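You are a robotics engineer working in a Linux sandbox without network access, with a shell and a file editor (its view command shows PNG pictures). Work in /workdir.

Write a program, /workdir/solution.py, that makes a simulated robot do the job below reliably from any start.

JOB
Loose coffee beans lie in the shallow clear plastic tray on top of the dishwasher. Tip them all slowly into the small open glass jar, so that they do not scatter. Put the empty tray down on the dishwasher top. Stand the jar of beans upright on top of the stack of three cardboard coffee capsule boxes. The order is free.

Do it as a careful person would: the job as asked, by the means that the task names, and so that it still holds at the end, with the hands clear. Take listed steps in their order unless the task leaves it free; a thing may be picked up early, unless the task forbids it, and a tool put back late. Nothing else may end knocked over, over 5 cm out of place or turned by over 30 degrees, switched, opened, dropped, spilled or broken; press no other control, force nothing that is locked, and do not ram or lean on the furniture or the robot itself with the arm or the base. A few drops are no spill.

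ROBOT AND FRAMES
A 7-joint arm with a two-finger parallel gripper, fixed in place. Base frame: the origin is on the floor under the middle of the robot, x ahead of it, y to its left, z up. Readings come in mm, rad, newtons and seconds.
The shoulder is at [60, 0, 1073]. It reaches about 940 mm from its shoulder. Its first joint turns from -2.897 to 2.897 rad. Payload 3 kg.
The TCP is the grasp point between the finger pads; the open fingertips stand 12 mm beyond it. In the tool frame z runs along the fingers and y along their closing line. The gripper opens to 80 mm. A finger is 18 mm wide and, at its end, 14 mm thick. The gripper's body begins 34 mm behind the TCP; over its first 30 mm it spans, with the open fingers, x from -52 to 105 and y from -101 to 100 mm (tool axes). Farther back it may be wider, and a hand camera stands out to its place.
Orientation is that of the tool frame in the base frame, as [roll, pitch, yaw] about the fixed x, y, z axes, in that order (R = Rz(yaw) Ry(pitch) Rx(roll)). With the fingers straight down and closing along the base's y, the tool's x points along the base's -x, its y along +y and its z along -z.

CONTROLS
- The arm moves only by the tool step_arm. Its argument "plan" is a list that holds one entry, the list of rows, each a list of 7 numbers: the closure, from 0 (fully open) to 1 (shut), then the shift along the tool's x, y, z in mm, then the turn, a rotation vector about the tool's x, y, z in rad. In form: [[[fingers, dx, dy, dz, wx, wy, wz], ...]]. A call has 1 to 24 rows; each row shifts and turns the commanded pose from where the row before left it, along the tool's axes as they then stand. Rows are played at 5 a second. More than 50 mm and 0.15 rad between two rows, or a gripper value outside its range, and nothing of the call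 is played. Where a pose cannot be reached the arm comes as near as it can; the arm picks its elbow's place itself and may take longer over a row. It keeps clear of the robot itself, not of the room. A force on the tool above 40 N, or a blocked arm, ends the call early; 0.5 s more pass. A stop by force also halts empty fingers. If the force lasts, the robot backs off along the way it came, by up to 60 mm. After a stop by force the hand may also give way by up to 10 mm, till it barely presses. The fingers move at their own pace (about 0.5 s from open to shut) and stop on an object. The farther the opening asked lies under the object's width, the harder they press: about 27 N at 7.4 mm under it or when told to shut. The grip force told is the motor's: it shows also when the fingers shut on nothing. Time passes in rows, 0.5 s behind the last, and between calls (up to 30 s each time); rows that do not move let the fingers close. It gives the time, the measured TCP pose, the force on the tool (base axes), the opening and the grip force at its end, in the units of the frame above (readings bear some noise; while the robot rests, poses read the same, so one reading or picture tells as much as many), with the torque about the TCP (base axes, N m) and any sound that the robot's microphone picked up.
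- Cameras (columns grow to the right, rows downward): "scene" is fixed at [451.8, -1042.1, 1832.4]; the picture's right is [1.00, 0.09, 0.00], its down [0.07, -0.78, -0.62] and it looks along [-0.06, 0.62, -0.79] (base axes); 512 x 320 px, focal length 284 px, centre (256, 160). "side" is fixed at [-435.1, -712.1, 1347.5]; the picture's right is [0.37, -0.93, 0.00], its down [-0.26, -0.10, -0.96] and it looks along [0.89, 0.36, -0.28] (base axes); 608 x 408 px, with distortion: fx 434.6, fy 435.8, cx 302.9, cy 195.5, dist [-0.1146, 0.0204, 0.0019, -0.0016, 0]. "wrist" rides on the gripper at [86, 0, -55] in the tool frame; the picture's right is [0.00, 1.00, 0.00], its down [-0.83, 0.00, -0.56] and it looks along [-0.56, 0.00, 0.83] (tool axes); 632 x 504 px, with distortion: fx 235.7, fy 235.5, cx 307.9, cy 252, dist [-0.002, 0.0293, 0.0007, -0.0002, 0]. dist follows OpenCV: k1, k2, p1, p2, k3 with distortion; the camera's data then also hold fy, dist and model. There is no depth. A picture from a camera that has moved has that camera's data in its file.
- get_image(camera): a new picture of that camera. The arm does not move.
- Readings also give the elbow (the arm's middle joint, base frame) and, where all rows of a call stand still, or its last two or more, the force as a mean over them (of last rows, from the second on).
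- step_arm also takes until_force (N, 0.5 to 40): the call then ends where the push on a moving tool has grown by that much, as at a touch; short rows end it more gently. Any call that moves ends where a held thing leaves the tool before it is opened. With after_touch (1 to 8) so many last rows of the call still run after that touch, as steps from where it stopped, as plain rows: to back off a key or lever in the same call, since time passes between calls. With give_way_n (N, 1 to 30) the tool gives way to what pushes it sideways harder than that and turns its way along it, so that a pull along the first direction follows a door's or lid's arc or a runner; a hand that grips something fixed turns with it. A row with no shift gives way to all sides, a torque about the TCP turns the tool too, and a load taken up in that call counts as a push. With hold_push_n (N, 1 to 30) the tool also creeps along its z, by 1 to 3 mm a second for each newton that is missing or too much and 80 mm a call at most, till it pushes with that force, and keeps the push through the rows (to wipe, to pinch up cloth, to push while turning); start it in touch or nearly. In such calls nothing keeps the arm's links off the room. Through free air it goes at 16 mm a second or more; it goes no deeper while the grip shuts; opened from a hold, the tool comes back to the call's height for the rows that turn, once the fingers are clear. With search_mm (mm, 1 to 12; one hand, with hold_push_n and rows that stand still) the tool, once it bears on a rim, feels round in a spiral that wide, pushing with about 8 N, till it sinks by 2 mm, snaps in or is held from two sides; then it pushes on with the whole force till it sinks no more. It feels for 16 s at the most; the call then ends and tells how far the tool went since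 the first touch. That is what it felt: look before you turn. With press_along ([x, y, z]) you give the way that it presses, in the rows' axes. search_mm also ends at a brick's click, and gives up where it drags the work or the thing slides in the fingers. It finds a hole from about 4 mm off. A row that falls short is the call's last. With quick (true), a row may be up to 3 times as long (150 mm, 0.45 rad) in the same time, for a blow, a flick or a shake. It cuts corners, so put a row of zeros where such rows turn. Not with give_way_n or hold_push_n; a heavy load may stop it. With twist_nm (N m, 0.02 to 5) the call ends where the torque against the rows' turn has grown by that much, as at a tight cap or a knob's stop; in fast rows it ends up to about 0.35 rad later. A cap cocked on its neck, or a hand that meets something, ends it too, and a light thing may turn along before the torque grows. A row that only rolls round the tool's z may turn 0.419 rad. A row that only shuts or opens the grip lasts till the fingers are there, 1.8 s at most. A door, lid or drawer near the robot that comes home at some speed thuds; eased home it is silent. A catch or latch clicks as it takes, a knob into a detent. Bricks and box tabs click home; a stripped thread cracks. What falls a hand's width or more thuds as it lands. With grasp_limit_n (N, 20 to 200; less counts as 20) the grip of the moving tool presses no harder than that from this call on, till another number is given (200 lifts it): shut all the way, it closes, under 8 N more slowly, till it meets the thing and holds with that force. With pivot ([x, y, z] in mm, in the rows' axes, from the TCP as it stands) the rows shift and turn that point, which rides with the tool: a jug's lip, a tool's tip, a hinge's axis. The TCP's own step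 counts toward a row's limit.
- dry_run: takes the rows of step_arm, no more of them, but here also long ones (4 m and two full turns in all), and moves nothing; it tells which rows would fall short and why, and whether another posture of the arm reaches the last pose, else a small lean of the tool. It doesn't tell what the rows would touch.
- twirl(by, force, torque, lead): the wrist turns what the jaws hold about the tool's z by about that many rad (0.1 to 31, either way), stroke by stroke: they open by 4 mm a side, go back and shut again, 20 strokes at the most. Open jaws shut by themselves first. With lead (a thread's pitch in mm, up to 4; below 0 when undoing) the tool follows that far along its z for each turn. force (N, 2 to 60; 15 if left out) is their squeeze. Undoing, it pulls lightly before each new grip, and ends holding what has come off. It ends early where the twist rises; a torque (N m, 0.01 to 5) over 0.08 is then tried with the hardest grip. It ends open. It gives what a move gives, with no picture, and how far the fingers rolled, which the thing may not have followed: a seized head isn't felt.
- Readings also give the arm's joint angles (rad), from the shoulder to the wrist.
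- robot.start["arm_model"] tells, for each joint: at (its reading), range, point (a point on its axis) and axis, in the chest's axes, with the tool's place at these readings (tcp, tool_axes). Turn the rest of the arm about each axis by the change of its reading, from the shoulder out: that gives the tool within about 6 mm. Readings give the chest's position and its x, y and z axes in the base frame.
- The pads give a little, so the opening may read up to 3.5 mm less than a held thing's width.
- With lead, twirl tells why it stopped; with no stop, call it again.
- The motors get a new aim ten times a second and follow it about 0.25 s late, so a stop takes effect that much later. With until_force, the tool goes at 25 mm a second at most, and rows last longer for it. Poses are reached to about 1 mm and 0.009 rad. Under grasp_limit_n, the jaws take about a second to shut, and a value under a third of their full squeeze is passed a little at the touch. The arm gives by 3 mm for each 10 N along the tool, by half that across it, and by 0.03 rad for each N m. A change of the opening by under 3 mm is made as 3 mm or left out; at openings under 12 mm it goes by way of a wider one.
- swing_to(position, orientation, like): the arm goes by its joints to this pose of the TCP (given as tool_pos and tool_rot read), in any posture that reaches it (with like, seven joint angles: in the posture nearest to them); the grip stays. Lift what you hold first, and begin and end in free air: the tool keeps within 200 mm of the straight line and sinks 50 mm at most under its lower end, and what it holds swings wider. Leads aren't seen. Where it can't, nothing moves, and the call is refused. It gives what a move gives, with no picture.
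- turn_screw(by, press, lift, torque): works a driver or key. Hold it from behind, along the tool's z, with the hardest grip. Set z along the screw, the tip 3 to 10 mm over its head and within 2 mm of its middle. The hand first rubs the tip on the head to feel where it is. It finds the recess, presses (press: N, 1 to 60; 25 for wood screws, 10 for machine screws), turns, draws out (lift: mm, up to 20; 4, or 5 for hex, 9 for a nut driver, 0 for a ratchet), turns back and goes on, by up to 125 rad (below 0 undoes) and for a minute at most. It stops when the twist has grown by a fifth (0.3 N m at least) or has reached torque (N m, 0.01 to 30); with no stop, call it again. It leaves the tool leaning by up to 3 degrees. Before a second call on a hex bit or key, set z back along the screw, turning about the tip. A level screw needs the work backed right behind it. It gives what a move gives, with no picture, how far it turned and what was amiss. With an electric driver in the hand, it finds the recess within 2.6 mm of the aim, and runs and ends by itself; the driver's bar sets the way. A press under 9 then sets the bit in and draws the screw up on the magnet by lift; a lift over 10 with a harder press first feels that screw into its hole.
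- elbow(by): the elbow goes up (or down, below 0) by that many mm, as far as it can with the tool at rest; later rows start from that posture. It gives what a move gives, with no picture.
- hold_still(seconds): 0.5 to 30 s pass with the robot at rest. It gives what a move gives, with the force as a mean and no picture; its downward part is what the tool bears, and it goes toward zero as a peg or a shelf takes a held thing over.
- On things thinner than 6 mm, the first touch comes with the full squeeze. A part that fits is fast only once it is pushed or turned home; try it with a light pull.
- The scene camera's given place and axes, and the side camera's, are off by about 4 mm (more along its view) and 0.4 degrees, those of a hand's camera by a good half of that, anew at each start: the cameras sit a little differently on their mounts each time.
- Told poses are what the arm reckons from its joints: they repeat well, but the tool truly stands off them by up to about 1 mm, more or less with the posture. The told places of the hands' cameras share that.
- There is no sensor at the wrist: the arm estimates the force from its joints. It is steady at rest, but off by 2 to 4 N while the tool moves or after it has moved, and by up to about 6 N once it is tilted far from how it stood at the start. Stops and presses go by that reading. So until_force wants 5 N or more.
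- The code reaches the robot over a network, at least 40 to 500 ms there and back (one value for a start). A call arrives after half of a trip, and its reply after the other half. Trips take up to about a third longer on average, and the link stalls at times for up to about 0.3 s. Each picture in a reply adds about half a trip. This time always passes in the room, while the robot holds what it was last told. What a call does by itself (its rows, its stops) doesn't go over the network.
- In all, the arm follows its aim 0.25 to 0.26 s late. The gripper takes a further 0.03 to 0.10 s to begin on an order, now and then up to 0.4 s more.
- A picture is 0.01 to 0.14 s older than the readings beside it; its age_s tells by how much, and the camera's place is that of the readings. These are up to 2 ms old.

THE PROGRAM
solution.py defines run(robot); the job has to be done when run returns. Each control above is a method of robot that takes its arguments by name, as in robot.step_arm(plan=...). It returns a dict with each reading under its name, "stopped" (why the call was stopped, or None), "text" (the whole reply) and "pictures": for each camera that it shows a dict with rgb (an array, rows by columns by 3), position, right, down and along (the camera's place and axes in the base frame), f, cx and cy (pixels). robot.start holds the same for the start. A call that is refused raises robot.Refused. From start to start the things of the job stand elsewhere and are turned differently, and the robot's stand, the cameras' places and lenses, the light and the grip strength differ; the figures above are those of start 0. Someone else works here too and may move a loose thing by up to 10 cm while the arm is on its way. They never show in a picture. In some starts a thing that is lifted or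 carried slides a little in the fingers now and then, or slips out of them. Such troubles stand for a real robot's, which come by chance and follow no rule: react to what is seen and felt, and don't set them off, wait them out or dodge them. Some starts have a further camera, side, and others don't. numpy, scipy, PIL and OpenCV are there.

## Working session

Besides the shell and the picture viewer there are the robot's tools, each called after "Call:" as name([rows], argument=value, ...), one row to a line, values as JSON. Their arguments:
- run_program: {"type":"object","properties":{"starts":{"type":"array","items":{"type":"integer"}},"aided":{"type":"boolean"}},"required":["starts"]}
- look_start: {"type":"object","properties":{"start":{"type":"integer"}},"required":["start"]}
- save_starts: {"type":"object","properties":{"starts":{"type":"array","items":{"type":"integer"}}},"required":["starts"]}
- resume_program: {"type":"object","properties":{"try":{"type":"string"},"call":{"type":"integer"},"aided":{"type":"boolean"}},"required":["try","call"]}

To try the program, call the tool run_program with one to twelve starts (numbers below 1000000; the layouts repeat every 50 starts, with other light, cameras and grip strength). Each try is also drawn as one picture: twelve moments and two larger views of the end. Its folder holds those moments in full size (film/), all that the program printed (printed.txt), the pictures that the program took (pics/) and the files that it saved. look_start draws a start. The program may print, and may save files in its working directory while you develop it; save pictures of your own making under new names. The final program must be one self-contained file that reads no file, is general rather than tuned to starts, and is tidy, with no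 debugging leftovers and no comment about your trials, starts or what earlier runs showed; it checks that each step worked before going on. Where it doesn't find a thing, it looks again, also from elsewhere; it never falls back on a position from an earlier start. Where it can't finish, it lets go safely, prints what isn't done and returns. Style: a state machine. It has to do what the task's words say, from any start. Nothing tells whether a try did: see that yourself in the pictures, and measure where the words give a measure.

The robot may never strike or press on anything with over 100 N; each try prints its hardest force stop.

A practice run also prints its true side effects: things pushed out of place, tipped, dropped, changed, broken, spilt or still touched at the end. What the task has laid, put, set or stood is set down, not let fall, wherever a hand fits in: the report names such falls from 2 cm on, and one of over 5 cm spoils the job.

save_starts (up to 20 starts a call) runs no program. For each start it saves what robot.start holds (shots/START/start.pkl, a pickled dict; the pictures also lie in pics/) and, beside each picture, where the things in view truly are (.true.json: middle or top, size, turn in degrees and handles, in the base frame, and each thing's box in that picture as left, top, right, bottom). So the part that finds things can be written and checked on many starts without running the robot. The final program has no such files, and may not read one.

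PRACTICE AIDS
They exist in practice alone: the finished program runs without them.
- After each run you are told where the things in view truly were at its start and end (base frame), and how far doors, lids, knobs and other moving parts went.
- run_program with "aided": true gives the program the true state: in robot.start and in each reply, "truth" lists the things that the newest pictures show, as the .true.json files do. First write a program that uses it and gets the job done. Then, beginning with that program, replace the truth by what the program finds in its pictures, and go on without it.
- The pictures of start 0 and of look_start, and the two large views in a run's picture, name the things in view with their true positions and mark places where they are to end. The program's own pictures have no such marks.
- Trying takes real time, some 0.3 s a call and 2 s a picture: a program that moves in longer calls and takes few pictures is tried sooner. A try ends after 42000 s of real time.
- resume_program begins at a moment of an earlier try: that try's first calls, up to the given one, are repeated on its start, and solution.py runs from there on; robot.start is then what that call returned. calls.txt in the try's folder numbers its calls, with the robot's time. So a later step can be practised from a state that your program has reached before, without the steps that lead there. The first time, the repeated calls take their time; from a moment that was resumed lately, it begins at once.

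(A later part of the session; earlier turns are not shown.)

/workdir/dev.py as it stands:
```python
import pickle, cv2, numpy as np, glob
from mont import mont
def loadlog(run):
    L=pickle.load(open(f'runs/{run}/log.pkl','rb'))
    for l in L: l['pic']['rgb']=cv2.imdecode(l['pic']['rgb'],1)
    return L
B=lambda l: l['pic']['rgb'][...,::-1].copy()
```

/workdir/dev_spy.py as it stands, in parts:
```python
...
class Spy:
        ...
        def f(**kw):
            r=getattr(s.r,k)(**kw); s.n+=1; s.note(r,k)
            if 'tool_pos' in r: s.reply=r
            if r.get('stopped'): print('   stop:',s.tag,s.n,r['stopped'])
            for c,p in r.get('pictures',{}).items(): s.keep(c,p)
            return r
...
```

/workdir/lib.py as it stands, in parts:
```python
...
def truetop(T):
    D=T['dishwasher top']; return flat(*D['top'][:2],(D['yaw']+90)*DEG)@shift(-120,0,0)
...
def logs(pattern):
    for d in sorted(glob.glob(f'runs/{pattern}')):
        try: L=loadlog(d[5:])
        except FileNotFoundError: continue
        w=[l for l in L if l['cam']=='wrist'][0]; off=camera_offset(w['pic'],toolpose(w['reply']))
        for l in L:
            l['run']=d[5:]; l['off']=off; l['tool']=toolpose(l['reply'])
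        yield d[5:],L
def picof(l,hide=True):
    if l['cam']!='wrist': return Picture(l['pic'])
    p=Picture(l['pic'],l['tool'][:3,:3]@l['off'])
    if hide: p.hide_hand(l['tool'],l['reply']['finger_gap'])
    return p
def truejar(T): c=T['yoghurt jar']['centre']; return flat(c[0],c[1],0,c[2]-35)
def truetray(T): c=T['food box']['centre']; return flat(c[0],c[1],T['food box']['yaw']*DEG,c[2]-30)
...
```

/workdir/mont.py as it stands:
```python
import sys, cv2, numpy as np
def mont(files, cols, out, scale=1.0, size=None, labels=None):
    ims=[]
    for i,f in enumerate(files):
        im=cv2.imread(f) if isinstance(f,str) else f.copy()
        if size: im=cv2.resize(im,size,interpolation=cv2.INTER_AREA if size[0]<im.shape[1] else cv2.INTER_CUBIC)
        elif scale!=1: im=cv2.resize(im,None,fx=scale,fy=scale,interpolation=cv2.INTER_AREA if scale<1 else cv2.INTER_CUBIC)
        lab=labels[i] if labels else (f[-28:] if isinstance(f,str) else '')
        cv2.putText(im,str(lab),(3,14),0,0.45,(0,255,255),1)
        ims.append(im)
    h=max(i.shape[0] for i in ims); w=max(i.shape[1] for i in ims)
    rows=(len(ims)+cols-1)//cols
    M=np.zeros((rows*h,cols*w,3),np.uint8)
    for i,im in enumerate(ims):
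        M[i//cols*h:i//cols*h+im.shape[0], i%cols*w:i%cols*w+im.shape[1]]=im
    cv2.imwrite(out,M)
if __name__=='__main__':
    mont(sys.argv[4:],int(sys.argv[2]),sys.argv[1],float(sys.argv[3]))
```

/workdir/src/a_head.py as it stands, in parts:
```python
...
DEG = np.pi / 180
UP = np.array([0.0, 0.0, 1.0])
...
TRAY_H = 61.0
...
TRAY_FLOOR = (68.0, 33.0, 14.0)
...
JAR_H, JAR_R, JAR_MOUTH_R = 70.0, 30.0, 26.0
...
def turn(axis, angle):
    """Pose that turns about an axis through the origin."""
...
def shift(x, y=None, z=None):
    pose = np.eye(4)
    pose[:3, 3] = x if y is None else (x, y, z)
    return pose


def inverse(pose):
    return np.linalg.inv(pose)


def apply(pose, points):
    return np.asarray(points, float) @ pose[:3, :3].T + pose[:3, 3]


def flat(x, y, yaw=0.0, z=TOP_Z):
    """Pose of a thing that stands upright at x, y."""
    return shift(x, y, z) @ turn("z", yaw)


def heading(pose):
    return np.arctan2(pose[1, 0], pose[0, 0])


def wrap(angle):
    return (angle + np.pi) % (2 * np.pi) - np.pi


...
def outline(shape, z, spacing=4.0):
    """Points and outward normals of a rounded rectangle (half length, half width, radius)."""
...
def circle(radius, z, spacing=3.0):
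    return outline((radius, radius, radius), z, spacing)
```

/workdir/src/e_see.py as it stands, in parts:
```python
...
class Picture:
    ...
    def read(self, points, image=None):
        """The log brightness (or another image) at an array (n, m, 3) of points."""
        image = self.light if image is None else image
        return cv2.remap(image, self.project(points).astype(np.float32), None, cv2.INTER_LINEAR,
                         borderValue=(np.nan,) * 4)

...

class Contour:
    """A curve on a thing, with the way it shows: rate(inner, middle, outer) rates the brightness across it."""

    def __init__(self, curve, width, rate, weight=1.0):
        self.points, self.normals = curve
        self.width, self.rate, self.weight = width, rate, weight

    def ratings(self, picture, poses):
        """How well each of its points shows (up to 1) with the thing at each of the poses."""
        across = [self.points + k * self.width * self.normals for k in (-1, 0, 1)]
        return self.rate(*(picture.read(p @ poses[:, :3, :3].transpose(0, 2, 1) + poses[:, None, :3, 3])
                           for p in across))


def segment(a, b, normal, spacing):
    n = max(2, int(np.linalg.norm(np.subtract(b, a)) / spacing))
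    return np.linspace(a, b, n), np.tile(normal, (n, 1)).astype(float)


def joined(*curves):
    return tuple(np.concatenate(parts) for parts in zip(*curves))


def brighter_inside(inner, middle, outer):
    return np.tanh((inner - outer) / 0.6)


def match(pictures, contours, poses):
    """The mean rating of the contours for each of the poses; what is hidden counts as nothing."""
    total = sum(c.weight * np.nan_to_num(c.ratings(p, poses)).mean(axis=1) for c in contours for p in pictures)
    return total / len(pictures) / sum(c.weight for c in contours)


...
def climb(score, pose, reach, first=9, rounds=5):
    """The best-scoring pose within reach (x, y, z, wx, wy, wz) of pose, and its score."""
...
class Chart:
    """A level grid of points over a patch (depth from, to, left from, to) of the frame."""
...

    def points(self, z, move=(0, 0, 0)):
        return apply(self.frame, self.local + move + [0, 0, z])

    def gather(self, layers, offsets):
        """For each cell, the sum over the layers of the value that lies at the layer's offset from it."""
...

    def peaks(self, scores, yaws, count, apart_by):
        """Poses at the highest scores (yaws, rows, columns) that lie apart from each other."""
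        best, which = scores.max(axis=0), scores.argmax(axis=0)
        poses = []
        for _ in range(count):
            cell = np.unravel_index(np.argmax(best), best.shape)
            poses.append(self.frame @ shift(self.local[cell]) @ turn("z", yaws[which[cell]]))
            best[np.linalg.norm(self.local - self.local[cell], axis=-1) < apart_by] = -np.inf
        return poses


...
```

View /workdir/v/a.png

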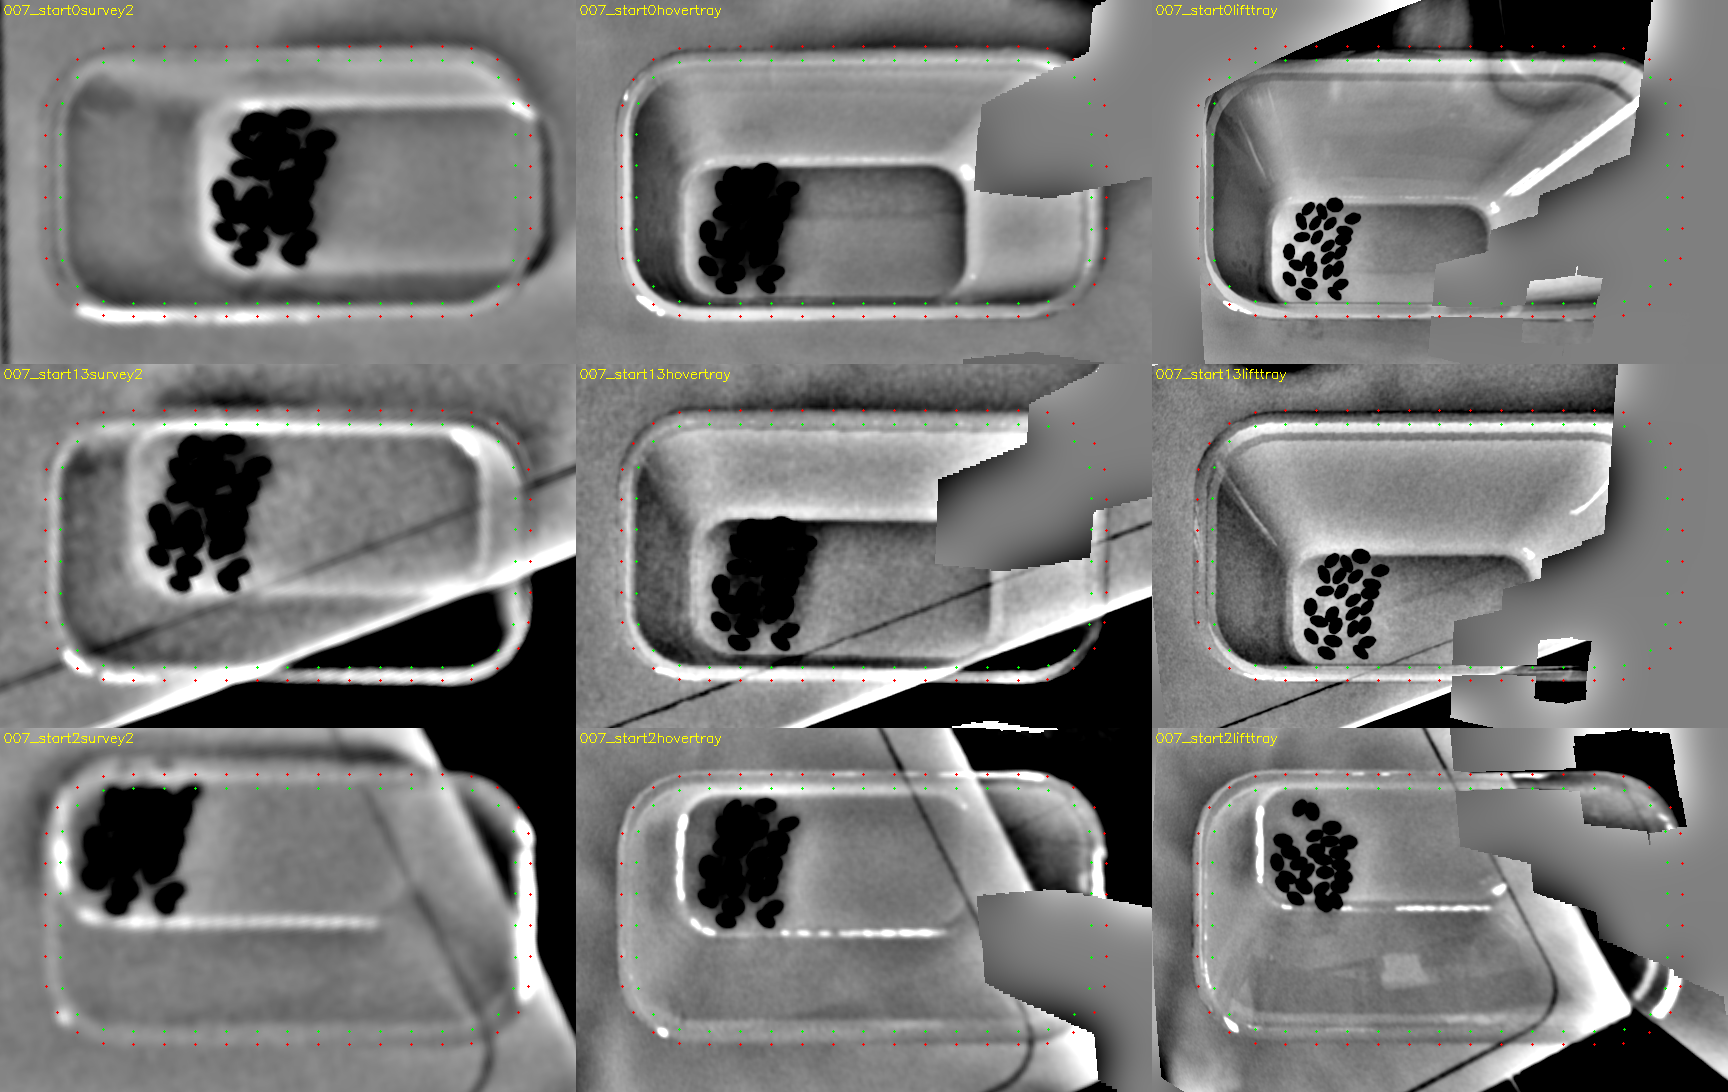

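```bash
cd /workdir && python3 - <<'E'
s=open('src/e_see.py').read()
a=s.index('class Contour:'); b=s.index('def segment(')
s=s[:a]+'''class Contour:
    """A curve on a thing, and how it shows.

    rate takes the brightness on the curve, inside and outside of it, and before and behind along it.
    """

    def __init__(self, curve, width, rate, weight=1.0):
        self.points, self.normals = curve
        self.width, self.rate, self.weight = width, rate, weight

    def stencil(self, normals):
        across, along = self.width * normals, self.width * np.cross(UP, normals)
        return 0 * across, -across, across, -along, along

    def ratings(self, picture, poses):
        """How well each point shows (up to 1), with the thing at each of the poses."""
        return self.rate(*(picture.read((self.points + step) @ poses[:, :3, :3].transpose(0, 2, 1)
                                        + poses[:, None, :3, 3]) for step in self.stencil(self.normals)))


'''+s[b:]
a=s.index('def brighter_inside'); b=s.index('def match(')
s=s[:a]+'''def brighter_inside(middle, inner, outer, before, behind):
    return np.tanh((inner - outer) / 0.6)


def bright_line(middle, inner, outer, before, behind):
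    return np.tanh((before + middle + behind - 1.5 * (inner + outer)) / 3 / 0.025)


def glassy_line(middle, inner, outer, before, behind):
    across, along = np.abs(middle - (inner + outer) / 2), np.abs(middle - (before + behind) / 2)
    return np.tanh((across - along) / 0.03)


def darker_inside(middle, inner, outer, before, behind):
    return np.tanh((outer - inner) / 0.08)


'''+s[b:]
s=s.replace('''    def peaks(self''','''    def scores(self, pictures, contours, yaws):
        """How well level contours show with their thing at each cell, for each of the yaws."""
        normals = np.array([turn("z", k * 15 * DEG)[:3, 0] for k in range(24)])
        scores = np.zeros((len(yaws), *self.local.shape[:2]), np.float32)
        for contour in contours:
            planes = [picture.read(self.points(contour.points[0, 2])) for picture in pictures]
            layers = [sum(np.nan_to_num(contour.rate(*(self.moved(plane, step) for step in contour.stencil(normal))))
                          for plane in planes) for normal in normals]
            for score, yaw in zip(scores, yaws):
                ways = (np.arctan2(contour.normals[:, 1], contour.normals[:, 0]) + yaw) / (15 * DEG)
                facing = [layers[k] for k in np.round(ways).astype(int) % 24]
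                score += self.gather(facing, apply(turn("z", yaw), contour.points)) * contour.weight / len(facing)
        return scores / len(pictures) / sum(c.weight for c in contours)

    def moved(self, plane, step):
        move = np.float32([[1, 0, -step[1] / self.cell], [0, 1, -step[0] / self.cell]])
        return cv2.warpAffine(plane, move, plane.shape[::-1], borderValue=np.nan)

    def peaks(self''')
s=s.replace('''    def points(self, z, move=(0, 0, 0)):
        return apply(self.frame, self.local + move + [0, 0, z])''','''    def points(self, z):
        return apply(self.frame, self.local + [0, 0, z])''')
s+='''

TRAY_LINES = [Contour(outline((77.5, 42.0, 21.5), TRAY_H - 0.5), 4.5, bright_line, 1.0),
              Contour(outline(TRAY_FLOOR, 2.0), 4.0, bright_line, 0.6)]
JAR_LINES = [Contour(circle(26.8, JAR_H), 2.6, glassy_line, 1.0),
             Contour(circle(27.5, JAR_H), 3.5, darker_inside, 0.6)]


def locate(pictures, contours, chart, yaws, count=3):
    """The best places for an upright thing on the chart: [(score, pose)], best first."""
    found = []
    for pose in chart.peaks(chart.scores(pictures, contours, yaws), yaws, count, 25):
        reach = (4, 4, 0, 0, 0, 4 * DEG if len(yaws) > 1 else 0)
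        pose, score = climb(lambda poses: match(pictures, contours, poses), pose, reach, 5, 4)
        found.append((score, pose))
    return sorted(found, key=lambda pair: -pair[0])
'''
open('src/e_see.py','w').write(s)
E
cat > t_det.py <<'E'
from lib import *
for r,L in list(logs('010*'))+list(logs('007*')):
    for l in L:
        if l['cam']!='wrist' or l['name'] not in('survey','survey2','hoverjar','hovertray') : continue
        T=l['truth']; p=picof(l); top=truetop(T); t0=time.process_time()
        ch=Chart(top,(-80,420,-380,380),2.0); out=f"{r} {l['name']:9s}"
        if l['name']!='hoverjar':
            F=locate([p],TRAY_LINES,ch,np.arange(0,180,4)*DEG); e=inverse(truetray(T))@F[0][1]
            out+=f" tray {e[:2,3].round(1)} {wrap(2*heading(e))/2/DEG:.1f} sc {np.round([f[0] for f in F],2)}"
        if l['name']!='hovertray' and T['yoghurt jar']['tilt']<5:
            F=locate([p],JAR_LINES,ch,np.zeros(1)); e=apply(inverse(l['tool']),F[0][1][:3,3])-apply(inverse(l['tool']),truejar(T)[:3,3])
            out+=f" jar {e.round(1)} sc {np.round([f[0] for f in F],2)}"
        print(out,'%.1fs'%(time.process_time()-t0))
E
python3 t_det.py
```

```text
010_start0 survey    tray [-1.5  0.3] -0.8 sc [0.81 0.58 0.58] jar [  53.8 -294.    36.9] sc [0.5  0.49 0.47] 1.1s
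010_start0 survey2   tray [1.6 0.7] -1.0 sc [0.75 0.49 0.48] jar [-0.1 -3.8 -0.1] sc [0.67 0.61 0.52] 0.9s
010_start0 hoverjar  jar [ 2.3 -1.7  1.1] sc [0.83 0.39 0.33] 0.2s
010_start0 hoverjar  jar [2.5 0.2 1.2] sc [0.92 0.4  0.36] 0.2s
010_start13 survey    tray [0.8 1.5] 2.2 sc [0.66 0.52 0.46] jar [ 2.1 67.9  1.8] sc [0.59 0.5  0.5 ] 0.9s
010_start13 survey2   tray [0.5 2. ] 0.8 sc [0.66 0.5  0.45] jar [ -21.5 -240.3  -13.4] sc [0.56 0.53 0.48] 0.9s
010_start13 hoverjar  jar [3.5 0.  1.6] sc [0.89 0.35 0.33] 0.2s
010_start17 survey    tray [ 1.4 -2.7] -0.8 sc [0.73 0.48 0.46] jar [ 3.4 -7.9  2.3] sc [0.78 0.55 0.51] 0.9s
010_start17 survey2   tray [-2.9 -2.5] 0.2 sc [0.83 0.57 0.47] jar [ 5.1 -1.7  3.4] sc [0.69 0.56 0.56] 1.0s
010_start17 hoverjar  jar [ 50.4 175.8  23.6] sc [0.61 0.54 0.52] 0.2s
010_start17 hoverjar  jar [ 3.2 -0.   1.5] sc [0.84 0.36 0.35] 0.2s
010_start17 hoverjar  jar [2.9 0.2 1.4] sc [0.84 0.4  0.33] 0.2s
010_start2 survey    tray [0.1 0.7] 0.2 sc [0.84 0.52 0.49] jar [ 7.5 -0.2  5.1] sc [0.53 0.46 0.45] 1.0s
010_start2 survey2   tray [ 0.2 -1.8] -2.0 sc [0.58 0.42 0.39] jar [178.7  95.  119.6] sc [0.45 0.44 0.42] 1.0s
010_start2 hoverjar  jar [ 7.2 -0.7  3.4] sc [0.76 0.54 0.49] 0.2s
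010_start25 survey    tray [-1.2  0. ] 0.8 sc [0.79 0.5  0.5 ] jar [-0.6  0.4 -0.4] sc [0.61 0.57 0.48] 1.0s
010_start25 survey2   tray [-0.7  0.3] -0.5 sc [0.58 0.47 0.38] jar [-0.3  0.2 -0.2] sc [0.66 0.52 0.51] 1.1s
010_start25 hoverjar  jar [ 4.8 -1.4  2.3] sc [0.87 0.59 0.58] 0.2s
010_start3 survey    tray [1.7 0.4] -2.0 sc [0.73 0.41 0.39] jar [ 2.5 -2.3  1.7] sc [0.62 0.55 0.52] 1.0s
010_start3 survey2   tray [ 1.7 -1. ] -1.7 sc [0.58 0.49 0.49] jar [ 3.6 -3.6  2.5] sc [0.7  0.57 0.49] 0.9s
010_start3 hoverjar  jar [2.7 0.3 1.3] sc [0.9  0.51 0.43] 0.2s
010_start32 survey    tray [-161.9 -162.1] 72.5 sc [0.41 0.41 0.4 ] jar [-4.2  6.3 -2.8] sc [0.54 0.49 0.43] 0.9s
010_start32 survey2   tray [ -35.8 -251.7] 13.5 sc [0.5  0.42 0.41] jar [-4.3  1.6 -2.9] sc [0.73 0.54 0.46] 0.9s
010_start32 hoverjar  jar [ 5.9 -1.3  2.7] sc [0.74 0.51 0.39] 0.2s
010_start40 survey    tray [-1.  -2.1] 1.0 sc [0.72 0.5  0.44] jar [ 209.7 -388.3  139.9] sc [0.58 0.56 0.54] 1.0s
010_start40 survey2   tray [-2.9 -0.8] -0.5 sc [0.72 0.48 0.44] jar [142.3  77.6  96. ] sc [0.59 0.56 0.54] 1.0s
010_start40 hoverjar  jar [ 2.2 -2.2  1. ] sc [0.75 0.56 0.42] 0.2s
007_start0 survey    tray [-1.5  0.3] -0.8 sc [0.81 0.58 0.56] jar [ 257.6 -434.   174.2] sc [0.53 0.51 0.49] 1.0s
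007_start0 survey2   tray [1.6 0.5] -1.0 sc [0.75 0.49 0.46] jar [-0.2 -3.6 -0.1] sc [0.67 0.61 0.46] 0.9s
007_start0 hovertray tray [-0.5  0.5] -1.0 sc [0.62 0.4  0.32] 0.7s
007_start0 hoverjar  jar [1.5 2.8 1. ] sc [0.75 0.43 0.4 ] 0.1s
007_start0 hoverjar  0.0s
007_start13 survey    tray [0.7 1.8] 2.5 sc [0.66 0.49 0.44] jar [ 1.7 68.4  1.2] sc [0.57 0.52 0.5 ] 0.8s
007_start13 survey2   tray [-1.   2.2] 1.2 sc [0.67 0.49 0.48] jar [ -21.5 -239.7  -14.4] sc [0.55 0.52 0.5 ] 0.8s
007_start13 hovertray tray [ 0.2 -0.4] -0.5 sc [0.57 0.39 0.24] 0.7s
007_start13 hoverjar  jar [2.4 2.9 1.6] sc [0.86 0.47 0.36] 0.1s
007_start13 hoverjar  0.0s
007_start13 hoverjar  0.0s
007_start13 hoverjar  0.0s
007_start2 survey    tray [0.1 0.7] 0.2 sc [0.84 0.52 0.49] jar [ 7.5 -0.2  5.1] sc [0.53 0.46 0.45] 0.8s
007_start2 survey2   tray [ 0.2 -1.8] -2.3 sc [0.58 0.47 0.41] jar [ 232.1 -394.   155.4] sc [0.48 0.46 0.43] 0.8s
007_start2 hoverjar  jar [ 6.9 -0.7 -0. ] sc [0.68 0.57 0.49] 0.1s
007_start2 hovertray tray [-1.8  0.1] -0.3 sc [0.61 0.38 0.32] 0.7s
007_start2 hoverjar  jar [-0.5  1.1 -0.3] sc [0.8  0.56 0.5 ] 0.1s
007_start2 hoverjar  0.0s
```

```bash
cd /workdir && python3 -c "
from lib import *
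ims=[];lab=[]
for r,L in logs('010*'):
    l=[l for l in L if l['name']=='hoverjar'][-1]
    p=picof(l); j=truejar(l['truth']); j=flat(*j[:2,3],heading(l['tool']))
    ch=Chart(j,(-45,50,-42,42),0.2)
    g=p.read(ch.points(70).transpose(1,0,2).copy()); g=np.nan_to_num(g,nan=np.nanmedian(g))
    g=g-np.median(g)
    im=cv2.cvtColor(np.clip(150+g*300,0,255).astype(np.uint8),cv2.COLOR_GRAY2BGR)
    for x,y,_ in circle(27,0,5)[0]: cv2.circle(im,(int((x+45)/.2),int((y+42)/.2)),1,(0,0,255),-1)
    ims.append(im);lab.append(r+str(l['off'].round(1)))
mont(ims,4,'v/a.png',1,labels=lab)
"
```

```text
(no output)
```

View /workdir/v/a.png

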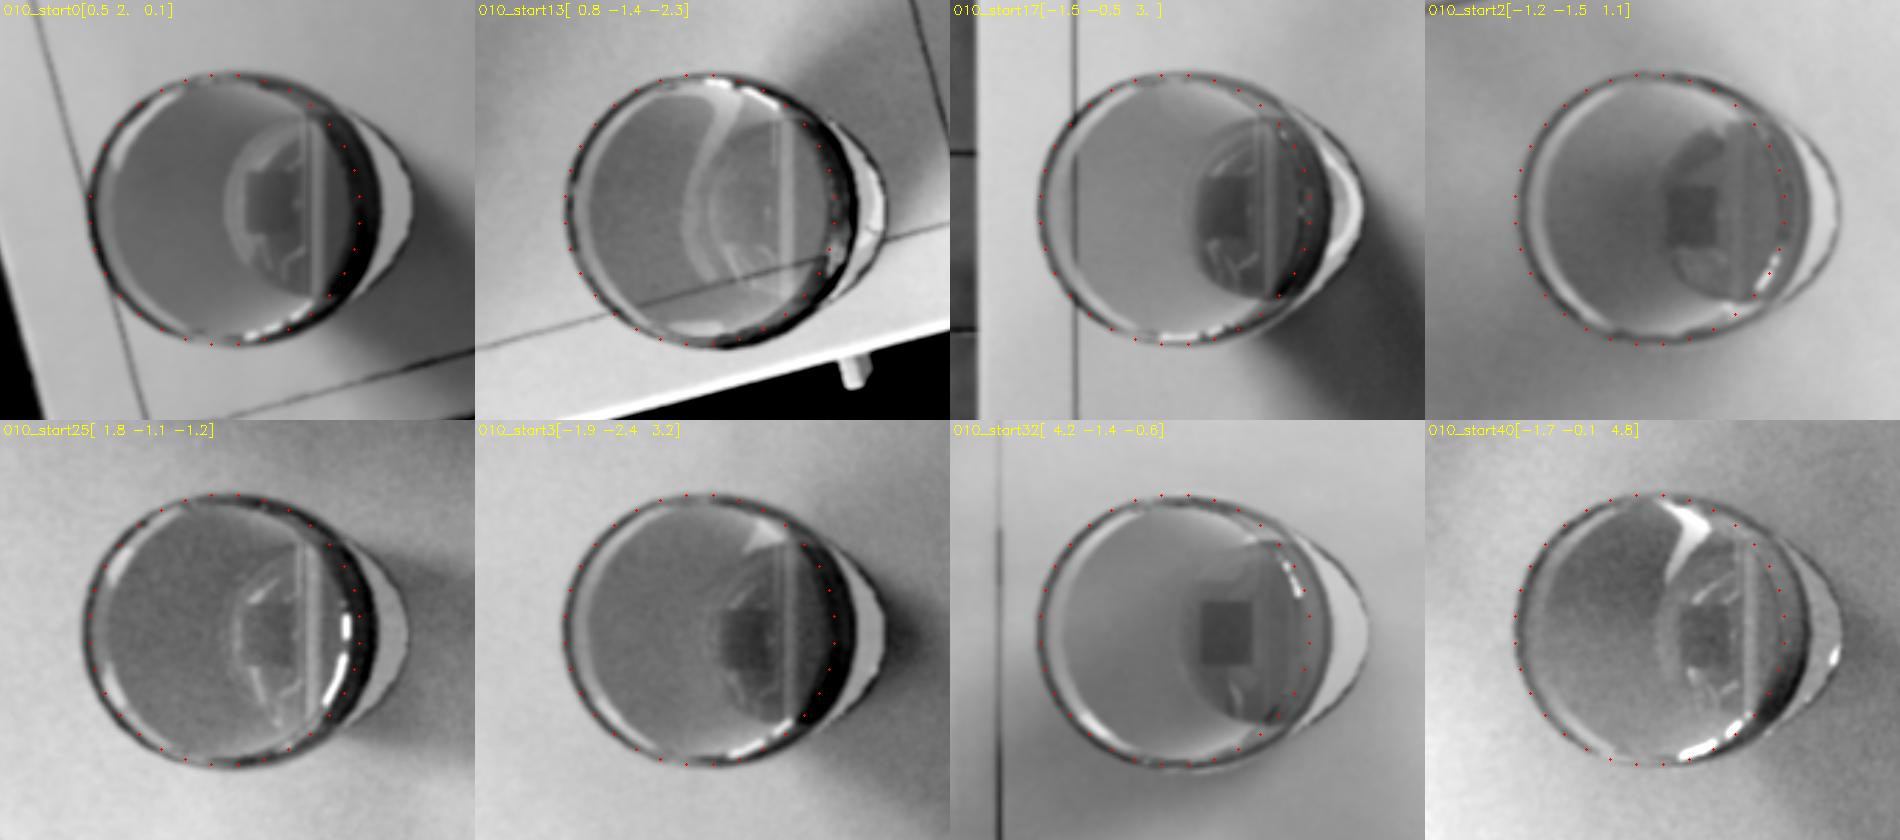

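```bash
cd /workdir && python3 - <<'E'
s=open('src/e_see.py').read()
s=s.replace('''    rate takes the brightness on the curve, inside and outside of it, and before and behind along it.
    """

    def __init__(self, curve, width, rate, weight=1.0):
        self.points, self.normals = curve
        self.width, self.rate, self.weight = width, rate, weight
''','''    rate takes the brightness on the curve, inside and outside of it, and before and behind along it.
    With facing 1 or -1 it shows only on the side toward the camera, or only on the far side.
    """

    def __init__(self, curve, width, rate, weight=1.0, facing=0):
        self.points, self.normals = curve
        self.width, self.rate, self.weight, self.facing = width, rate, weight, facing
        self.share = weight / 2 if facing else weight
''')
a=s.index('    def ratings('); b=s.index('def segment(')
s=s[:a]+'''    def shows(self, picture, points, normals):
        return self.facing * ((picture.pose[:3, 3] - points) * normals).sum(axis=-1) >= 0

    def ratings(self, picture, poses):
        """How well each point shows (up to 1), with the thing at each of the poses."""
        turns = poses[:, :3, :3].transpose(0, 2, 1)
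        points = self.points @ turns + poses[:, None, :3, 3]
        rating = self.rate(*(picture.read(points + step @ turns) for step in self.stencil(self.normals)))
        return rating * self.shows(picture, points, self.normals @ turns)


'''+s[b:]
s=s.replace("sum(c.weight for c in contours)","sum(c.share for c in contours)")
s=s.replace('''            planes = [picture.read(self.points(contour.points[0, 2])) for picture in pictures]
            layers = [sum(np.nan_to_num(contour.rate(*(self.moved(plane, step) for step in contour.stencil(normal))))
                          for plane in planes) for normal in normals]
''','''            points = self.points(contour.points[0, 2])
            layers = np.zeros((24, *points.shape[:2]), np.float32)
            for picture in pictures:
                plane = picture.read(points)
                for layer, normal in zip(layers, normals):
                    rating = contour.rate(*(self.moved(plane, step) for step in contour.stencil(normal)))
                    layer += np.nan_to_num(rating) * contour.shows(picture, points, self.frame[:3, :3] @ normal)
''')
s=s.replace('''def darker_inside''','''def dark_line(middle, inner, outer, before, behind):
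    return np.tanh((1.5 * (inner + outer) - before - middle - behind) / 3 / 0.03)


def darker_inside''')
open('src/e_see.py','w').write(s)
E
cat > t_scan.py <<'E'
from lib import *
S={'hover':[],'survey':[]}
for r,L in logs('010*'):
    for l in L:
        if l['cam']=='wrist' and l['name'] in('survey2','survey'): S['survey'].append((picof(l),truejar(l['truth'])))
    l=[l for l in L if l['name']=='hoverjar'][-1]; S['hover'].append((picof(l),truejar(l['truth'])))
def scan(name,rate,w,facing,rs,zs):
    for k,D in S.items():
        M=np.array([[np.mean([match([p],[Contour(circle(r,z),w,rate,1,facing)],j[None])[0] for p,j in D]) for r in rs] for z in zs])
        i,j=np.unravel_index(M.argmax(),M.shape); print(name,k,rate.__name__,w,'r',rs[j],'z',zs[i],'%.2f'%M.max(),M[i].round(2))
R=np.arange(23,32,1.)
scan('far',dark_line,2.6,-1,R,[68,70]); scan('far',glassy_line,2.6,-1,R,[68,70]); scan('far',darker_inside,2.0,-1,R,[68,70]); scan('far',darker_inside,3.5,-1,R,[68,70]);scan('far',bright_line,2.6,-1,R,[68,70])
scan('nearlip',darker_inside,2.0,1,R,[56,58,60,62,64]);scan('nearlip',darker_inside,3.5,1,R,[56,58,60,62,64]); scan('nearlip',dark_line,3.5,1,R,[60,62,64,66,68])
scan('foot',dark_line,2.6,1,R,[0,2,4,6]);scan('foot',glassy_line,2.6,1,R,[0,2,4,6]);scan('foot',bright_line,3,1,R,[0,2,4,6]); scan('footfar',darker_inside,3.5,-1,R,[0,3,6])
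E
python3 t_scan.py
```

```text
far hover dark_line 2.6 r 27.0 z 70 1.27 [-0.57 -1.14 -0.41  0.95  1.27 -0.03 -1.05 -1.25 -0.6 ]
far survey dark_line 2.6 r 27.0 z 70 0.55 [-0.58 -0.51 -0.07  0.36  0.55  0.33 -0.04 -0.33 -0.4 ]
far hover glassy_line 2.6 r 27.0 z 70 1.25 [0.87 1.09 0.85 0.95 1.25 0.91 1.16 1.17 0.56]
far survey glassy_line 2.6 r 27.0 z 68 0.75 [0.54 0.63 0.59 0.62 0.75 0.73 0.63 0.59 0.61]
far hover darker_inside 2.0 r 29.0 z 70 1.29 [ 0.71 -0.32 -0.74  0.02  0.62  1.07  1.29  0.89  0.3 ]
far survey darker_inside 2.0 r 30.0 z 68 0.44 [ 0.2  -0.04 -0.23 -0.31 -0.12  0.15  0.37  0.44  0.37]
far hover darker_inside 3.5 r 31.0 z 68 1.32 [ 0.24 -0.46  0.28  0.9   0.91  0.74  0.69  1.1   1.32]
far survey darker_inside 3.5 r 31.0 z 70 0.44 [ 0.02 -0.06 -0.04  0.    0.03  0.11  0.23  0.37  0.44]
far hover bright_line 2.6 r 30.0 z 70 1.28 [ 0.58  1.15  0.41 -0.96 -1.28  0.04  1.06  1.28  0.64]
far survey bright_line 2.6 r 23.0 z 70 0.60 [ 0.6   0.52  0.07 -0.36 -0.57 -0.34  0.05  0.35  0.43]
nearlip hover darker_inside 2.0 r 30.0 z 58 0.59 [-0.25 -0.27 -0.28 -0.31  0.06  0.49  0.58  0.59  0.46]
nearlip survey darker_inside 2.0 r 30.0 z 56 0.44 [-0.08 -0.12 -0.11 -0.02  0.15  0.31  0.4   0.44  0.41]
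nearlip hover darker_inside 3.5 r 31.0 z 56 0.55 [-0.3  -0.43 -0.31  0.23  0.52  0.55  0.55  0.55  0.55]
nearlip survey darker_inside 3.5 r 31.0 z 56 0.48 [-0.05 -0.04  0.02  0.13  0.27  0.36  0.42  0.47  0.48]
nearlip hover dark_line 3.5 r 28.0 z 62 0.62 [-0.35 -0.1  -0.03  0.2   0.51  0.62  0.51 -0.12 -0.53]
nearlip survey dark_line 3.5 r 28.0 z 60 0.47 [-0.3  -0.2   0.01  0.25  0.41  0.47  0.36  0.15 -0.11]
foot hover dark_line 2.6 r 29.0 z 0 0.59 [-0.18 -0.25 -0.47 -0.6  -0.5   0.2   0.59  0.52  0.1 ]
foot survey dark_line 2.6 r 28.0 z 6 0.08 [-0.02  0.01  0.04  0.04  0.05  0.08  0.06 -0.01 -0.09]
foot hover glassy_line 2.6 r 26.0 z 0 0.62 [0.53 0.47 0.55 0.62 0.57 0.29 0.56 0.56 0.35]
foot survey glassy_line 2.6 r 26.0 z 2 0.36 [0.14 0.23 0.32 0.36 0.34 0.26 0.2  0.24 0.26]
foot hover bright_line 3 r 26.0 z 0 0.62 [ 0.23  0.33  0.52  0.62  0.47 -0.25 -0.6  -0.57 -0.28]
foot survey bright_line 3 r 31.0 z 0 0.14 [-0.04 -0.07 -0.07 -0.03  0.02  0.05  0.08  0.1   0.14]
footfar hover darker_inside 3.5 r 26.0 z 0 0.52 [0.26 0.28 0.41 0.52 0.51 0.47 0.45 0.45 0.39]
footfar survey darker_inside 3.5 r 25.0 z 0 0.52 [0.42 0.49 0.52 0.5  0.47 0.42 0.37 0.34 0.3 ]
```

```bash
cd /workdir && python3 - <<'E'
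s=open('src/e_see.py').read()
a=s.index('JAR_LINES ='); b=s.index('def locate')
s=s[:a]+'''JAR_LINES = [Contour(circle(27.0, JAR_H), 2.6, dark_line, 1.0, facing=-1),
             Contour(circle(23.7, JAR_H), 2.6, bright_line, 0.4, facing=-1),
             Contour(circle(29.0, JAR_H), 2.5, darker_inside, 0.4, facing=-1),
             Contour(circle(25.5, 0.0), 3.5, darker_inside, 0.4, facing=-1),
             Contour(circle(28.0, 61.5), 3.5, dark_line, 1.0, facing=1),
             Contour(circle(30.0, 57.0), 3.0, darker_inside, 0.8, facing=1),
             Contour(circle(29.3, 0.0), 2.6, dark_line, 0.4, facing=1)]


'''+s[b:]
open('src/e_see.py','w').write(s)
E
sed -i "s/list(logs('010\*'))+list(logs('007\*'))/logs('010*')/" t_det.py; python3 t_det.py | sed 's/tray.*jar/jar/'
```

```text
010_start0 survey    jar [  63.  -292.9   43.1] sc [0.39 0.38 0.37] 1.7s
010_start0 survey2   jar [-0.1 -1.2 -0.1] sc [0.73 0.45 0.36] 1.6s
010_start0 hoverjar  jar [0.8 0.5 0.4] sc [0.95 0.25 0.25] 0.9s
010_start0 hoverjar  jar [0.7 0.2 0.3] sc [0.88 0.26 0.22] 0.9s
010_start13 survey    jar [ 184.  -478.5  120.8] sc [0.43 0.38 0.37] 1.7s
010_start13 survey2   jar [-185.6 -219.  -124.1] sc [0.43 0.42 0.4 ] 1.6s
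010_start13 hoverjar  jar [0.9 0.3 0.4] sc [0.83 0.34 0.32] 0.9s
010_start17 survey    jar [0.6 0.4 0.4] sc [0.76 0.41 0.36] 1.9s
010_start17 survey2   jar [0.2 0.1 0.1] sc [0.83 0.48 0.38] 1.9s
010_start17 hoverjar  jar [0.1 3.7 0.1] sc [0.66 0.5  0.37] 1.0s
010_start17 hoverjar  jar [ 0.2 -0.3  0.1] sc [0.87 0.31 0.19] 1.0s
010_start17 hoverjar  jar [-0.2  0.3 -0.1] sc [0.9  0.3  0.24] 1.0s
010_start2 survey    jar [ 155.5 -293.6  104.2] sc [0.38 0.37 0.35] 1.9s
010_start2 survey2   jar [ 244.6 -403.5  166.8] sc [0.4  0.38 0.37] 1.9s
010_start2 hoverjar  jar [0.9 0.3 0.4] sc [0.91 0.48 0.31] 0.9s
010_start25 survey    jar [ 0.3 -0.4  0.2] sc [0.74 0.42 0.39] 1.7s
010_start25 survey2   jar [-0.3 -0.4 -0.2] sc [0.72 0.37 0.37] 1.7s
010_start25 hoverjar  jar [-1.4 -0.2 -0.7] sc [0.81 0.56 0.42] 0.9s
010_start3 survey    jar [-0.3 -0.1 -0.2] sc [0.64 0.45 0.37] 1.6s
010_start3 survey2   jar [-1.1 -0.2 -0.8] sc [0.81 0.44 0.38] 1.7s
010_start3 hoverjar  jar [0. 0. 0.] sc [0.93 0.35 0.31] 0.9s
010_start32 survey    jar [1.1 2.2 0.7] sc [0.67 0.39 0.37] 1.6s
010_start32 survey2   jar [1.1 1.8 0.8] sc [0.76 0.48 0.44] 1.7s
010_start32 hoverjar  jar [ 0.2 -0.8  0.1] sc [0.92 0.39 0.21] 0.9s
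010_start40 survey    jar [  31.  -167.1   20.3] sc [0.42 0.41 0.37] 1.7s
010_start40 survey2   jar [ -40.9 -171.8  -27.5] sc [0.44 0.41 0.4 ] 1.7s
010_start40 hoverjar  jar [ 1.  -0.2  0.5] sc [0.78 0.5  0.31] 0.9s
```

```bash
cd /workdir && cat >> src/e_see.py <<'E'


def refit(picture, contours, pose, reach, spin=0.0):
    """An upright thing's pose within reach (mm) and spin (rad) of where it was taken to be, and its score."""
    return climb(lambda poses: match([picture], contours, poses), pose, (reach, reach, 0, 0, 0, spin),
                 first=max(5, int(reach) + 1), rounds=4)


def fit_held(picture, contours, tool, grip, loose):
    """The pose of a thing in the fingers, and its score. It may have slid or swung between the pads."""
    def score(tools):
        return match([picture], contours, tools @ inverse(grip))

    down = -tool[2, :3] * [1, 0, 1]
    down /= max(np.linalg.norm(down), 0.3)
    near = climb(score, tool, (3, 0, 3, 0, 3 * DEG, 0), 5, 2)
    slid = climb(score, tool @ shift(18 * down), (20, 0, 20, 0, 12 * DEG, 0), 17, 2)
    seen = near[0] if near[1] > slid[1] - 0.03 else slid[0]
    for _ in range(2):
        seen, rating = climb(score, seen, (0, 2, 0, *loose), 5, 2)
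        seen, rating = climb(score, seen, (1, 0, 1, 0, 1 * DEG, 0), 5, 2)
    return seen @ inverse(grip), rating
E
cat > t_held.py <<'E'
from lib import *
for r,L in logs('007*'):
    l=[l for l in L if l['name']=='downtray'][-1]; G=inverse(truetray(l['truth']))@l['tool']
    for l in L:
        if l['cam']=='wrist' and l['name'].split()[0] in('downtray','lifttray','carrytray','pour','puttray'):
            t0=time.process_time(); P,sc=fit_held(picof(l),TRAY_LINES,l['tool'],G,(2*DEG,0,2*DEG)); t=l['truth']['food box']
            print(r,f"{l['name']:10s} {sc:.2f} err",(apply(P,[0,0,30.5])-t['centre']).round(1),'tilt %.1f %d'%(np.arccos(P[2,2])/DEG,t['tilt']),'slid',apply(G@inverse(l['tool'])@P,[0,0,30])-[0,0,30],'%.1fs'%(time.process_time()-t0))
for r,L in logs('010*'):
    l=[l for l in L if l['name']=='downjar'][-1]; G=inverse(truejar(l['truth']))@l['tool']
    for l in L:
        if l['name'] in('downjar','lift'):
            t0=time.process_time(); P,sc=fit_held(picof(l),JAR_LINES,l['tool'],G,(0,0,0)); t=l['truth']['yoghurt jar']
            print(r,f"{l['name']:10s} {sc:.2f} err",(apply(P,[0,0,35])-t['centre']).round(1),'tilt %.1f %d'%(np.arccos(P[2,2])/DEG,t['tilt']),'slid',apply(G@inverse(l['tool'])@P,[0,0,35])-[0,0,35],'%.1fs'%(time.process_time()-t0))
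E
python3 t_held.py
```

```text
007_start0 downtray   0.61 err [-0.5  1.2  0.2] tilt 2.1 0 slid [ 1.2   0.43 -0.28] 0.7s
007_start0 lifttray   0.45 err [-0.3  0.5 -0.7] tilt 3.7 0 slid [ 0.87 -0.28 -0.46] 0.7s
007_start0 carrytray  0.33 err [  7.1  21.2 -29.7] tilt 11.0 1 slid [ 22.19  -0.58 -29.91] 0.7s
007_start0 carrytray  0.37 err [15.1 17.3 -3. ] tilt 2.6 0 slid [22.41  3.26 -3.55] 0.7s
007_start0 carrytray  0.51 err [-1.  -3.1 -6.7] tilt 1.8 0 slid [-1.01 -3.05 -6.95] 0.7s
007_start0 carrytray  0.50 err [-1.9 -1.9 -5.2] tilt 2.3 0 slid [-0.86 -2.63 -5.89] 0.7s
007_start0 carrytray  0.63 err [-1.8 -1.8 -5.7] tilt 2.1 0 slid [-1.42 -2.24 -6.14] 0.7s
007_start0 pour 25    0.63 err [ 0.2  0.4 -6.3] tilt 26.1 25 slid [-1.52 -1.48 -6.15] 0.6s
007_start0 pour 50    0.63 err [ 1.9  2.  -3. ] tilt 51.3 51 slid [-1.17 -0.05 -5.28] 0.7s
007_start0 pour 70    0.53 err [ 1.8  5.1 -4. ] tilt 70.1 70 slid [-3.61  0.33 -5.25] 0.7s
007_start0 pour 84    0.47 err [-1.1  1.4 -0.7] tilt 84.1 84 slid [-1.47 -0.02 -0.12] 0.7s
007_start0 pour 96    0.47 err [ 2.1  3.7 -1.1] tilt 95.7 96 slid [-2.79 -0.14 -4.3 ] 0.7s
007_start0 pour 104   0.47 err [ 1.5  4.1 -0.1] tilt 103.2 104 slid [-2.58  0.51 -4.1 ] 0.7s
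007_start0 pour 110   0.48 err [1.7 3.2 0.3] tilt 108.5 110 slid [-2.1  -0.06 -3.66] 0.7s
007_start0 pour 116   0.49 err [-1.2  2.7 -1.6] tilt 115.9 116 slid [-2.86  0.53  0.08] 0.7s
007_start0 pour 124   0.47 err [-1.9  2.8 -0.7] tilt 124.1 124 slid [-2.46  0.77  0.38] 0.6s
007_start0 puttray    0.37 err [ -0.8 -15.4 -31.2] tilt 3.6 0 slid [-14.52  -1.77 -31.64] 0.6s
007_start0 puttray    0.36 err [-3.2  1.6  0.9] tilt 1.1 0 slid [1.97 2.96 0.2 ] 0.7s
007_start13 downtray   0.58 err [-2.5  0.8  1.6] tilt 1.8 0 slid [1.63 2.01 1.06] 0.5s
007_start13 lifttray   0.52 err [-0.4  1.6 -0. ] tilt 1.0 1 slid [ 1.15 -0.17 -0.85] 0.5s
007_start13 carrytray  0.55 err [ 0.2 -0.3 -2.1] tilt 3.0 1 slid [-1.31 -0.16 -3.86] 0.5s
007_start13 carrytray  0.43 err [ 1.1 -3.  -3.2] tilt 3.9 3 slid [-2.01 -1.67 -5.45] 0.5s
007_start13 carrytray  0.31 err [-15.3 -11.5 -18.7] tilt 12.8 4 slid [-18.63  -2.79 -21.36] 0.5s
007_start13 carrytray  0.49 err [ 0.7 -2.7  0.7] tilt 1.9 3 slid [ 0.93 -2.23 -1.81] 0.5s
007_start13 carrytray  0.38 err [ 1.8 -0.5  4. ] tilt 1.4 4 slid [1.44 1.4  1.12] 0.5s
007_start13 carrytray  0.28 err [-0.5  0.2  2.8] tilt 0.9 3 slid [-0.88  0.03  0.27] 0.5s
007_start13 pour 25    0.56 err [ -1.    0.6 -11.4] tilt 25.0 27 slid [ -5.28  -2.25 -11.96] 0.5s
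007_start13 pour 50    0.62 err [  3.8   2.2 -10.5] tilt 49.5 52 slid [ -5.39  -1.88 -12.04] 0.5s
007_start13 pour 70    0.65 err [ 5.2  3.8 -8.1] tilt 69.6 72 slid [ -5.91  -0.9  -10.53] 0.5s
007_start13 pour 84    0.67 err [ 5.4  4.  -5.1] tilt 82.6 86 slid [-4.8  -0.47 -8.11] 0.5s
007_start13 pour 96    0.59 err [ 3.9  2.6 -1.9] tilt 96.4 97 slid [-3.29 -0.61 -5.03] 0.5s
007_start13 pour 104   0.62 err [ 6.3  3.3 -1.8] tilt 103.4 105 slid [-4.45 -0.77 -7.47] 0.6s
007_start13 pour 110   0.67 err [ 5.6  4.7 -1. ] tilt 109.7 112 slid [-4.81  0.76 -7.24] 0.5s
007_start13 pour 116   0.65 err [ 8.4  4.9 -0.9] tilt 115.2 118 slid [ -6.54  -0.4  -10.11] 0.5s
007_start13 pour 124   0.61 err [ 8.   5.7 -0.2] tilt 123.7 126 slid [-6.85  0.05 -9.03] 0.5s
007_start13 puttray    0.41 err [ 0.3 -5.  -6.5] tilt 4.0 3 slid [-4.71 -1.92 -8.33] 0.5s
007_start13 puttray    0.48 err [ 1.4 -3.  -3.7] tilt 3.7 3 slid [-2.27 -1.52 -5.86] 0.5s
007_start2 downtray   0.51 err [-0.9 -0.8  3.3] tilt 2.5 0 slid [1.14 0.3  2.78] 0.5s
007_start2 lifttray   0.63 err [ 4.   0.4 -6.5] tilt 3.0 0 slid [ -0.12   4.63 -27.51] 0.5s
007_start2 carrytray  0.47 err [-0.1 -0.  -2.7] tilt 2.1 1 slid [  4.27   3.41 -22.53] 0.5s
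007_start2 carrytray  0.34 err [-2.8 -5.3 14.5] tilt 8.2 1 slid [10.68  1.63 -4.26] 0.5s
007_start2 carrytray  0.50 err [-5.8 -4.2 14.3] tilt 7.0 1 slid [ 9.66 -2.64 -4.91] 0.5s
007_start2 pour 25    0.34 err [-0.5  5.5  7.1] tilt 24.1 24 slid [  1.78   0.13 -11.01] 0.5s
007_start2 pour 50    0.42 err [ 4.8 10.2  7.9] tilt 51.5 49 slid [ 1.19  1.21 -5.93] 0.5s
007_start2 pour 70    0.39 err [9.5 9.8 5.9] tilt 68.8 69 slid [ 4.5   1.43 -3.99] 0.5s
007_start2 pour 84    0.31 err [ 9.1 12.2  2.3] tilt 82.8 83 slid [ 2.96  0.51 -3.74] 0.5s
007_start2 pour 96    0.32 err [10.6 12.9  1.8] tilt 94.0 94 slid [ 5.16 -0.43 -2.79] 0.5s
007_start2 pour 104   0.34 err [ 7.1 17.6 -7. ] tilt 104.6 102 slid [-4.16 -0.35 -0.11] 0.5s
007_start2 pour 110   0.29 err [ -0.9  18.2 -13.3] tilt 111.0 108 slid [-12.62   0.33  -2.58] 0.5s
007_start2 pour 116   0.32 err [-17.9  21.1 -26.1] tilt 124.0 114 slid [-32.06   0.55  -7.22] 0.5s
007_start2 pour 124   0.29 err [-16.6  19.2 -25. ] tilt 131.3 122 slid [-28.81   1.27  -4.02] 0.5s
007_start2 puttray    0.15 err [ 96.1 969.3 867.5] tilt 1.9 3 slid [ 5.    1.75 -1.54] 0.5s
010_start0 downjar    0.56 err [-0.4 -0.1 -0.3] tilt 1.5 0 slid [-0.38 -0.1  -0.28] 0.9s
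010_start0 lift       0.40 err [ 3.1  2.1 -8.3] tilt 9.7 0 slid [ 3.27  1.4  -8.22] 0.9s
010_start13 downjar    0.48 err [-0.3  1.2  0.2] tilt 1.5 0 slid [-0.34  1.24  0.16] 0.8s
010_start13 lift       0.36 err [ -3.7  17.  -25. ] tilt 13.5 0 slid [ -4.06  18.43 -24.87] 0.8s
010_start17 downjar    0.53 err [0.2 0.  0.7] tilt 0.2 0 slid [0.2  0.   0.65] 1.1s
010_start17 lift       0.36 err [ -3.3   0.8 -31.3] tilt 5.9 0 slid [ -3.71   0.38 -30.96] 1.1s
010_start2 downjar    0.48 err [-1.7 -0.4 -0.3] tilt 0.2 0 slid [-1.68 -0.45 -0.28] 0.9s
010_start2 lift       0.62 err [-0.4 -0.3  0.5] tilt 1.0 1 slid [ -1.1   -1.38 -31.61] 0.9s
010_start25 downjar    0.53 err [-0.8 -0.8 -1.4] tilt 2.0 0 slid [-0.8  -0.8  -1.42] 1.1s
010_start25 lift       0.41 err [ -2.4  -2.2 -11.2] tilt 0.2 0 slid [ -1.83  -2.55 -11.11] 1.1s
010_start3 downjar    0.59 err [0.6 0.1 0.5] tilt 0.0 0 slid [0.56 0.15 0.54] 0.9s
010_start3 lift       0.48 err [ -3.2  -0.4 -12.4] tilt 1.5 0 slid [ -3.01  -0.24 -12.62] 0.9s
010_start32 downjar    0.52 err [0.6 0.5 0.1] tilt 0.7 0 slid [0.65 0.5  0.07] 1.2s
010_start32 lift       0.36 err [ -2.6   0.6 -10.6] tilt 1.6 0 slid [ -2.4   -0.03 -10.94] 1.2s
010_start40 downjar    0.47 err [2.4 0.6 0.6] tilt 0.0 0 slid [2.4  0.64 0.6 ] 1.1s
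010_start40 lift       0.37 err [ -1.2  -1.2 -12.8] tilt 0.1 1 slid [ -1.54  -0.36 -13.48] 1.0s
```

```bash
cd /workdir && cat > t_v.py <<'E'
from lib import *
ims=[]
for r,L in logs('007*'):
    S=[l for l in L if l['cam']=='wrist' and l['name'].split()[0] in('lifttray','carrytray','pour')]
    G=[]
    for l in S:
        g=picof(l,False).light; gx=cv2.Sobel(g,5,1,0)/8; gy=cv2.Sobel(g,5,0,1)/8; G.append(np.minimum(np.hypot(gx,gy),0.04))
    im=cv2.cvtColor((np.median(G,0)/0.03*255).clip(0,255).astype(np.uint8),cv2.COLOR_GRAY2BGR)
    x0=0 if r!='007_start2' else 260
    ims.append(im[:470,x0:x0+372]); ims.append(B(S[4])[:470,x0:x0+372])
mont(ims[0::2]+ims[1::2],3,'v/a.png',1.7)
E
python3 t_v.py
```

```text
(no output)
```

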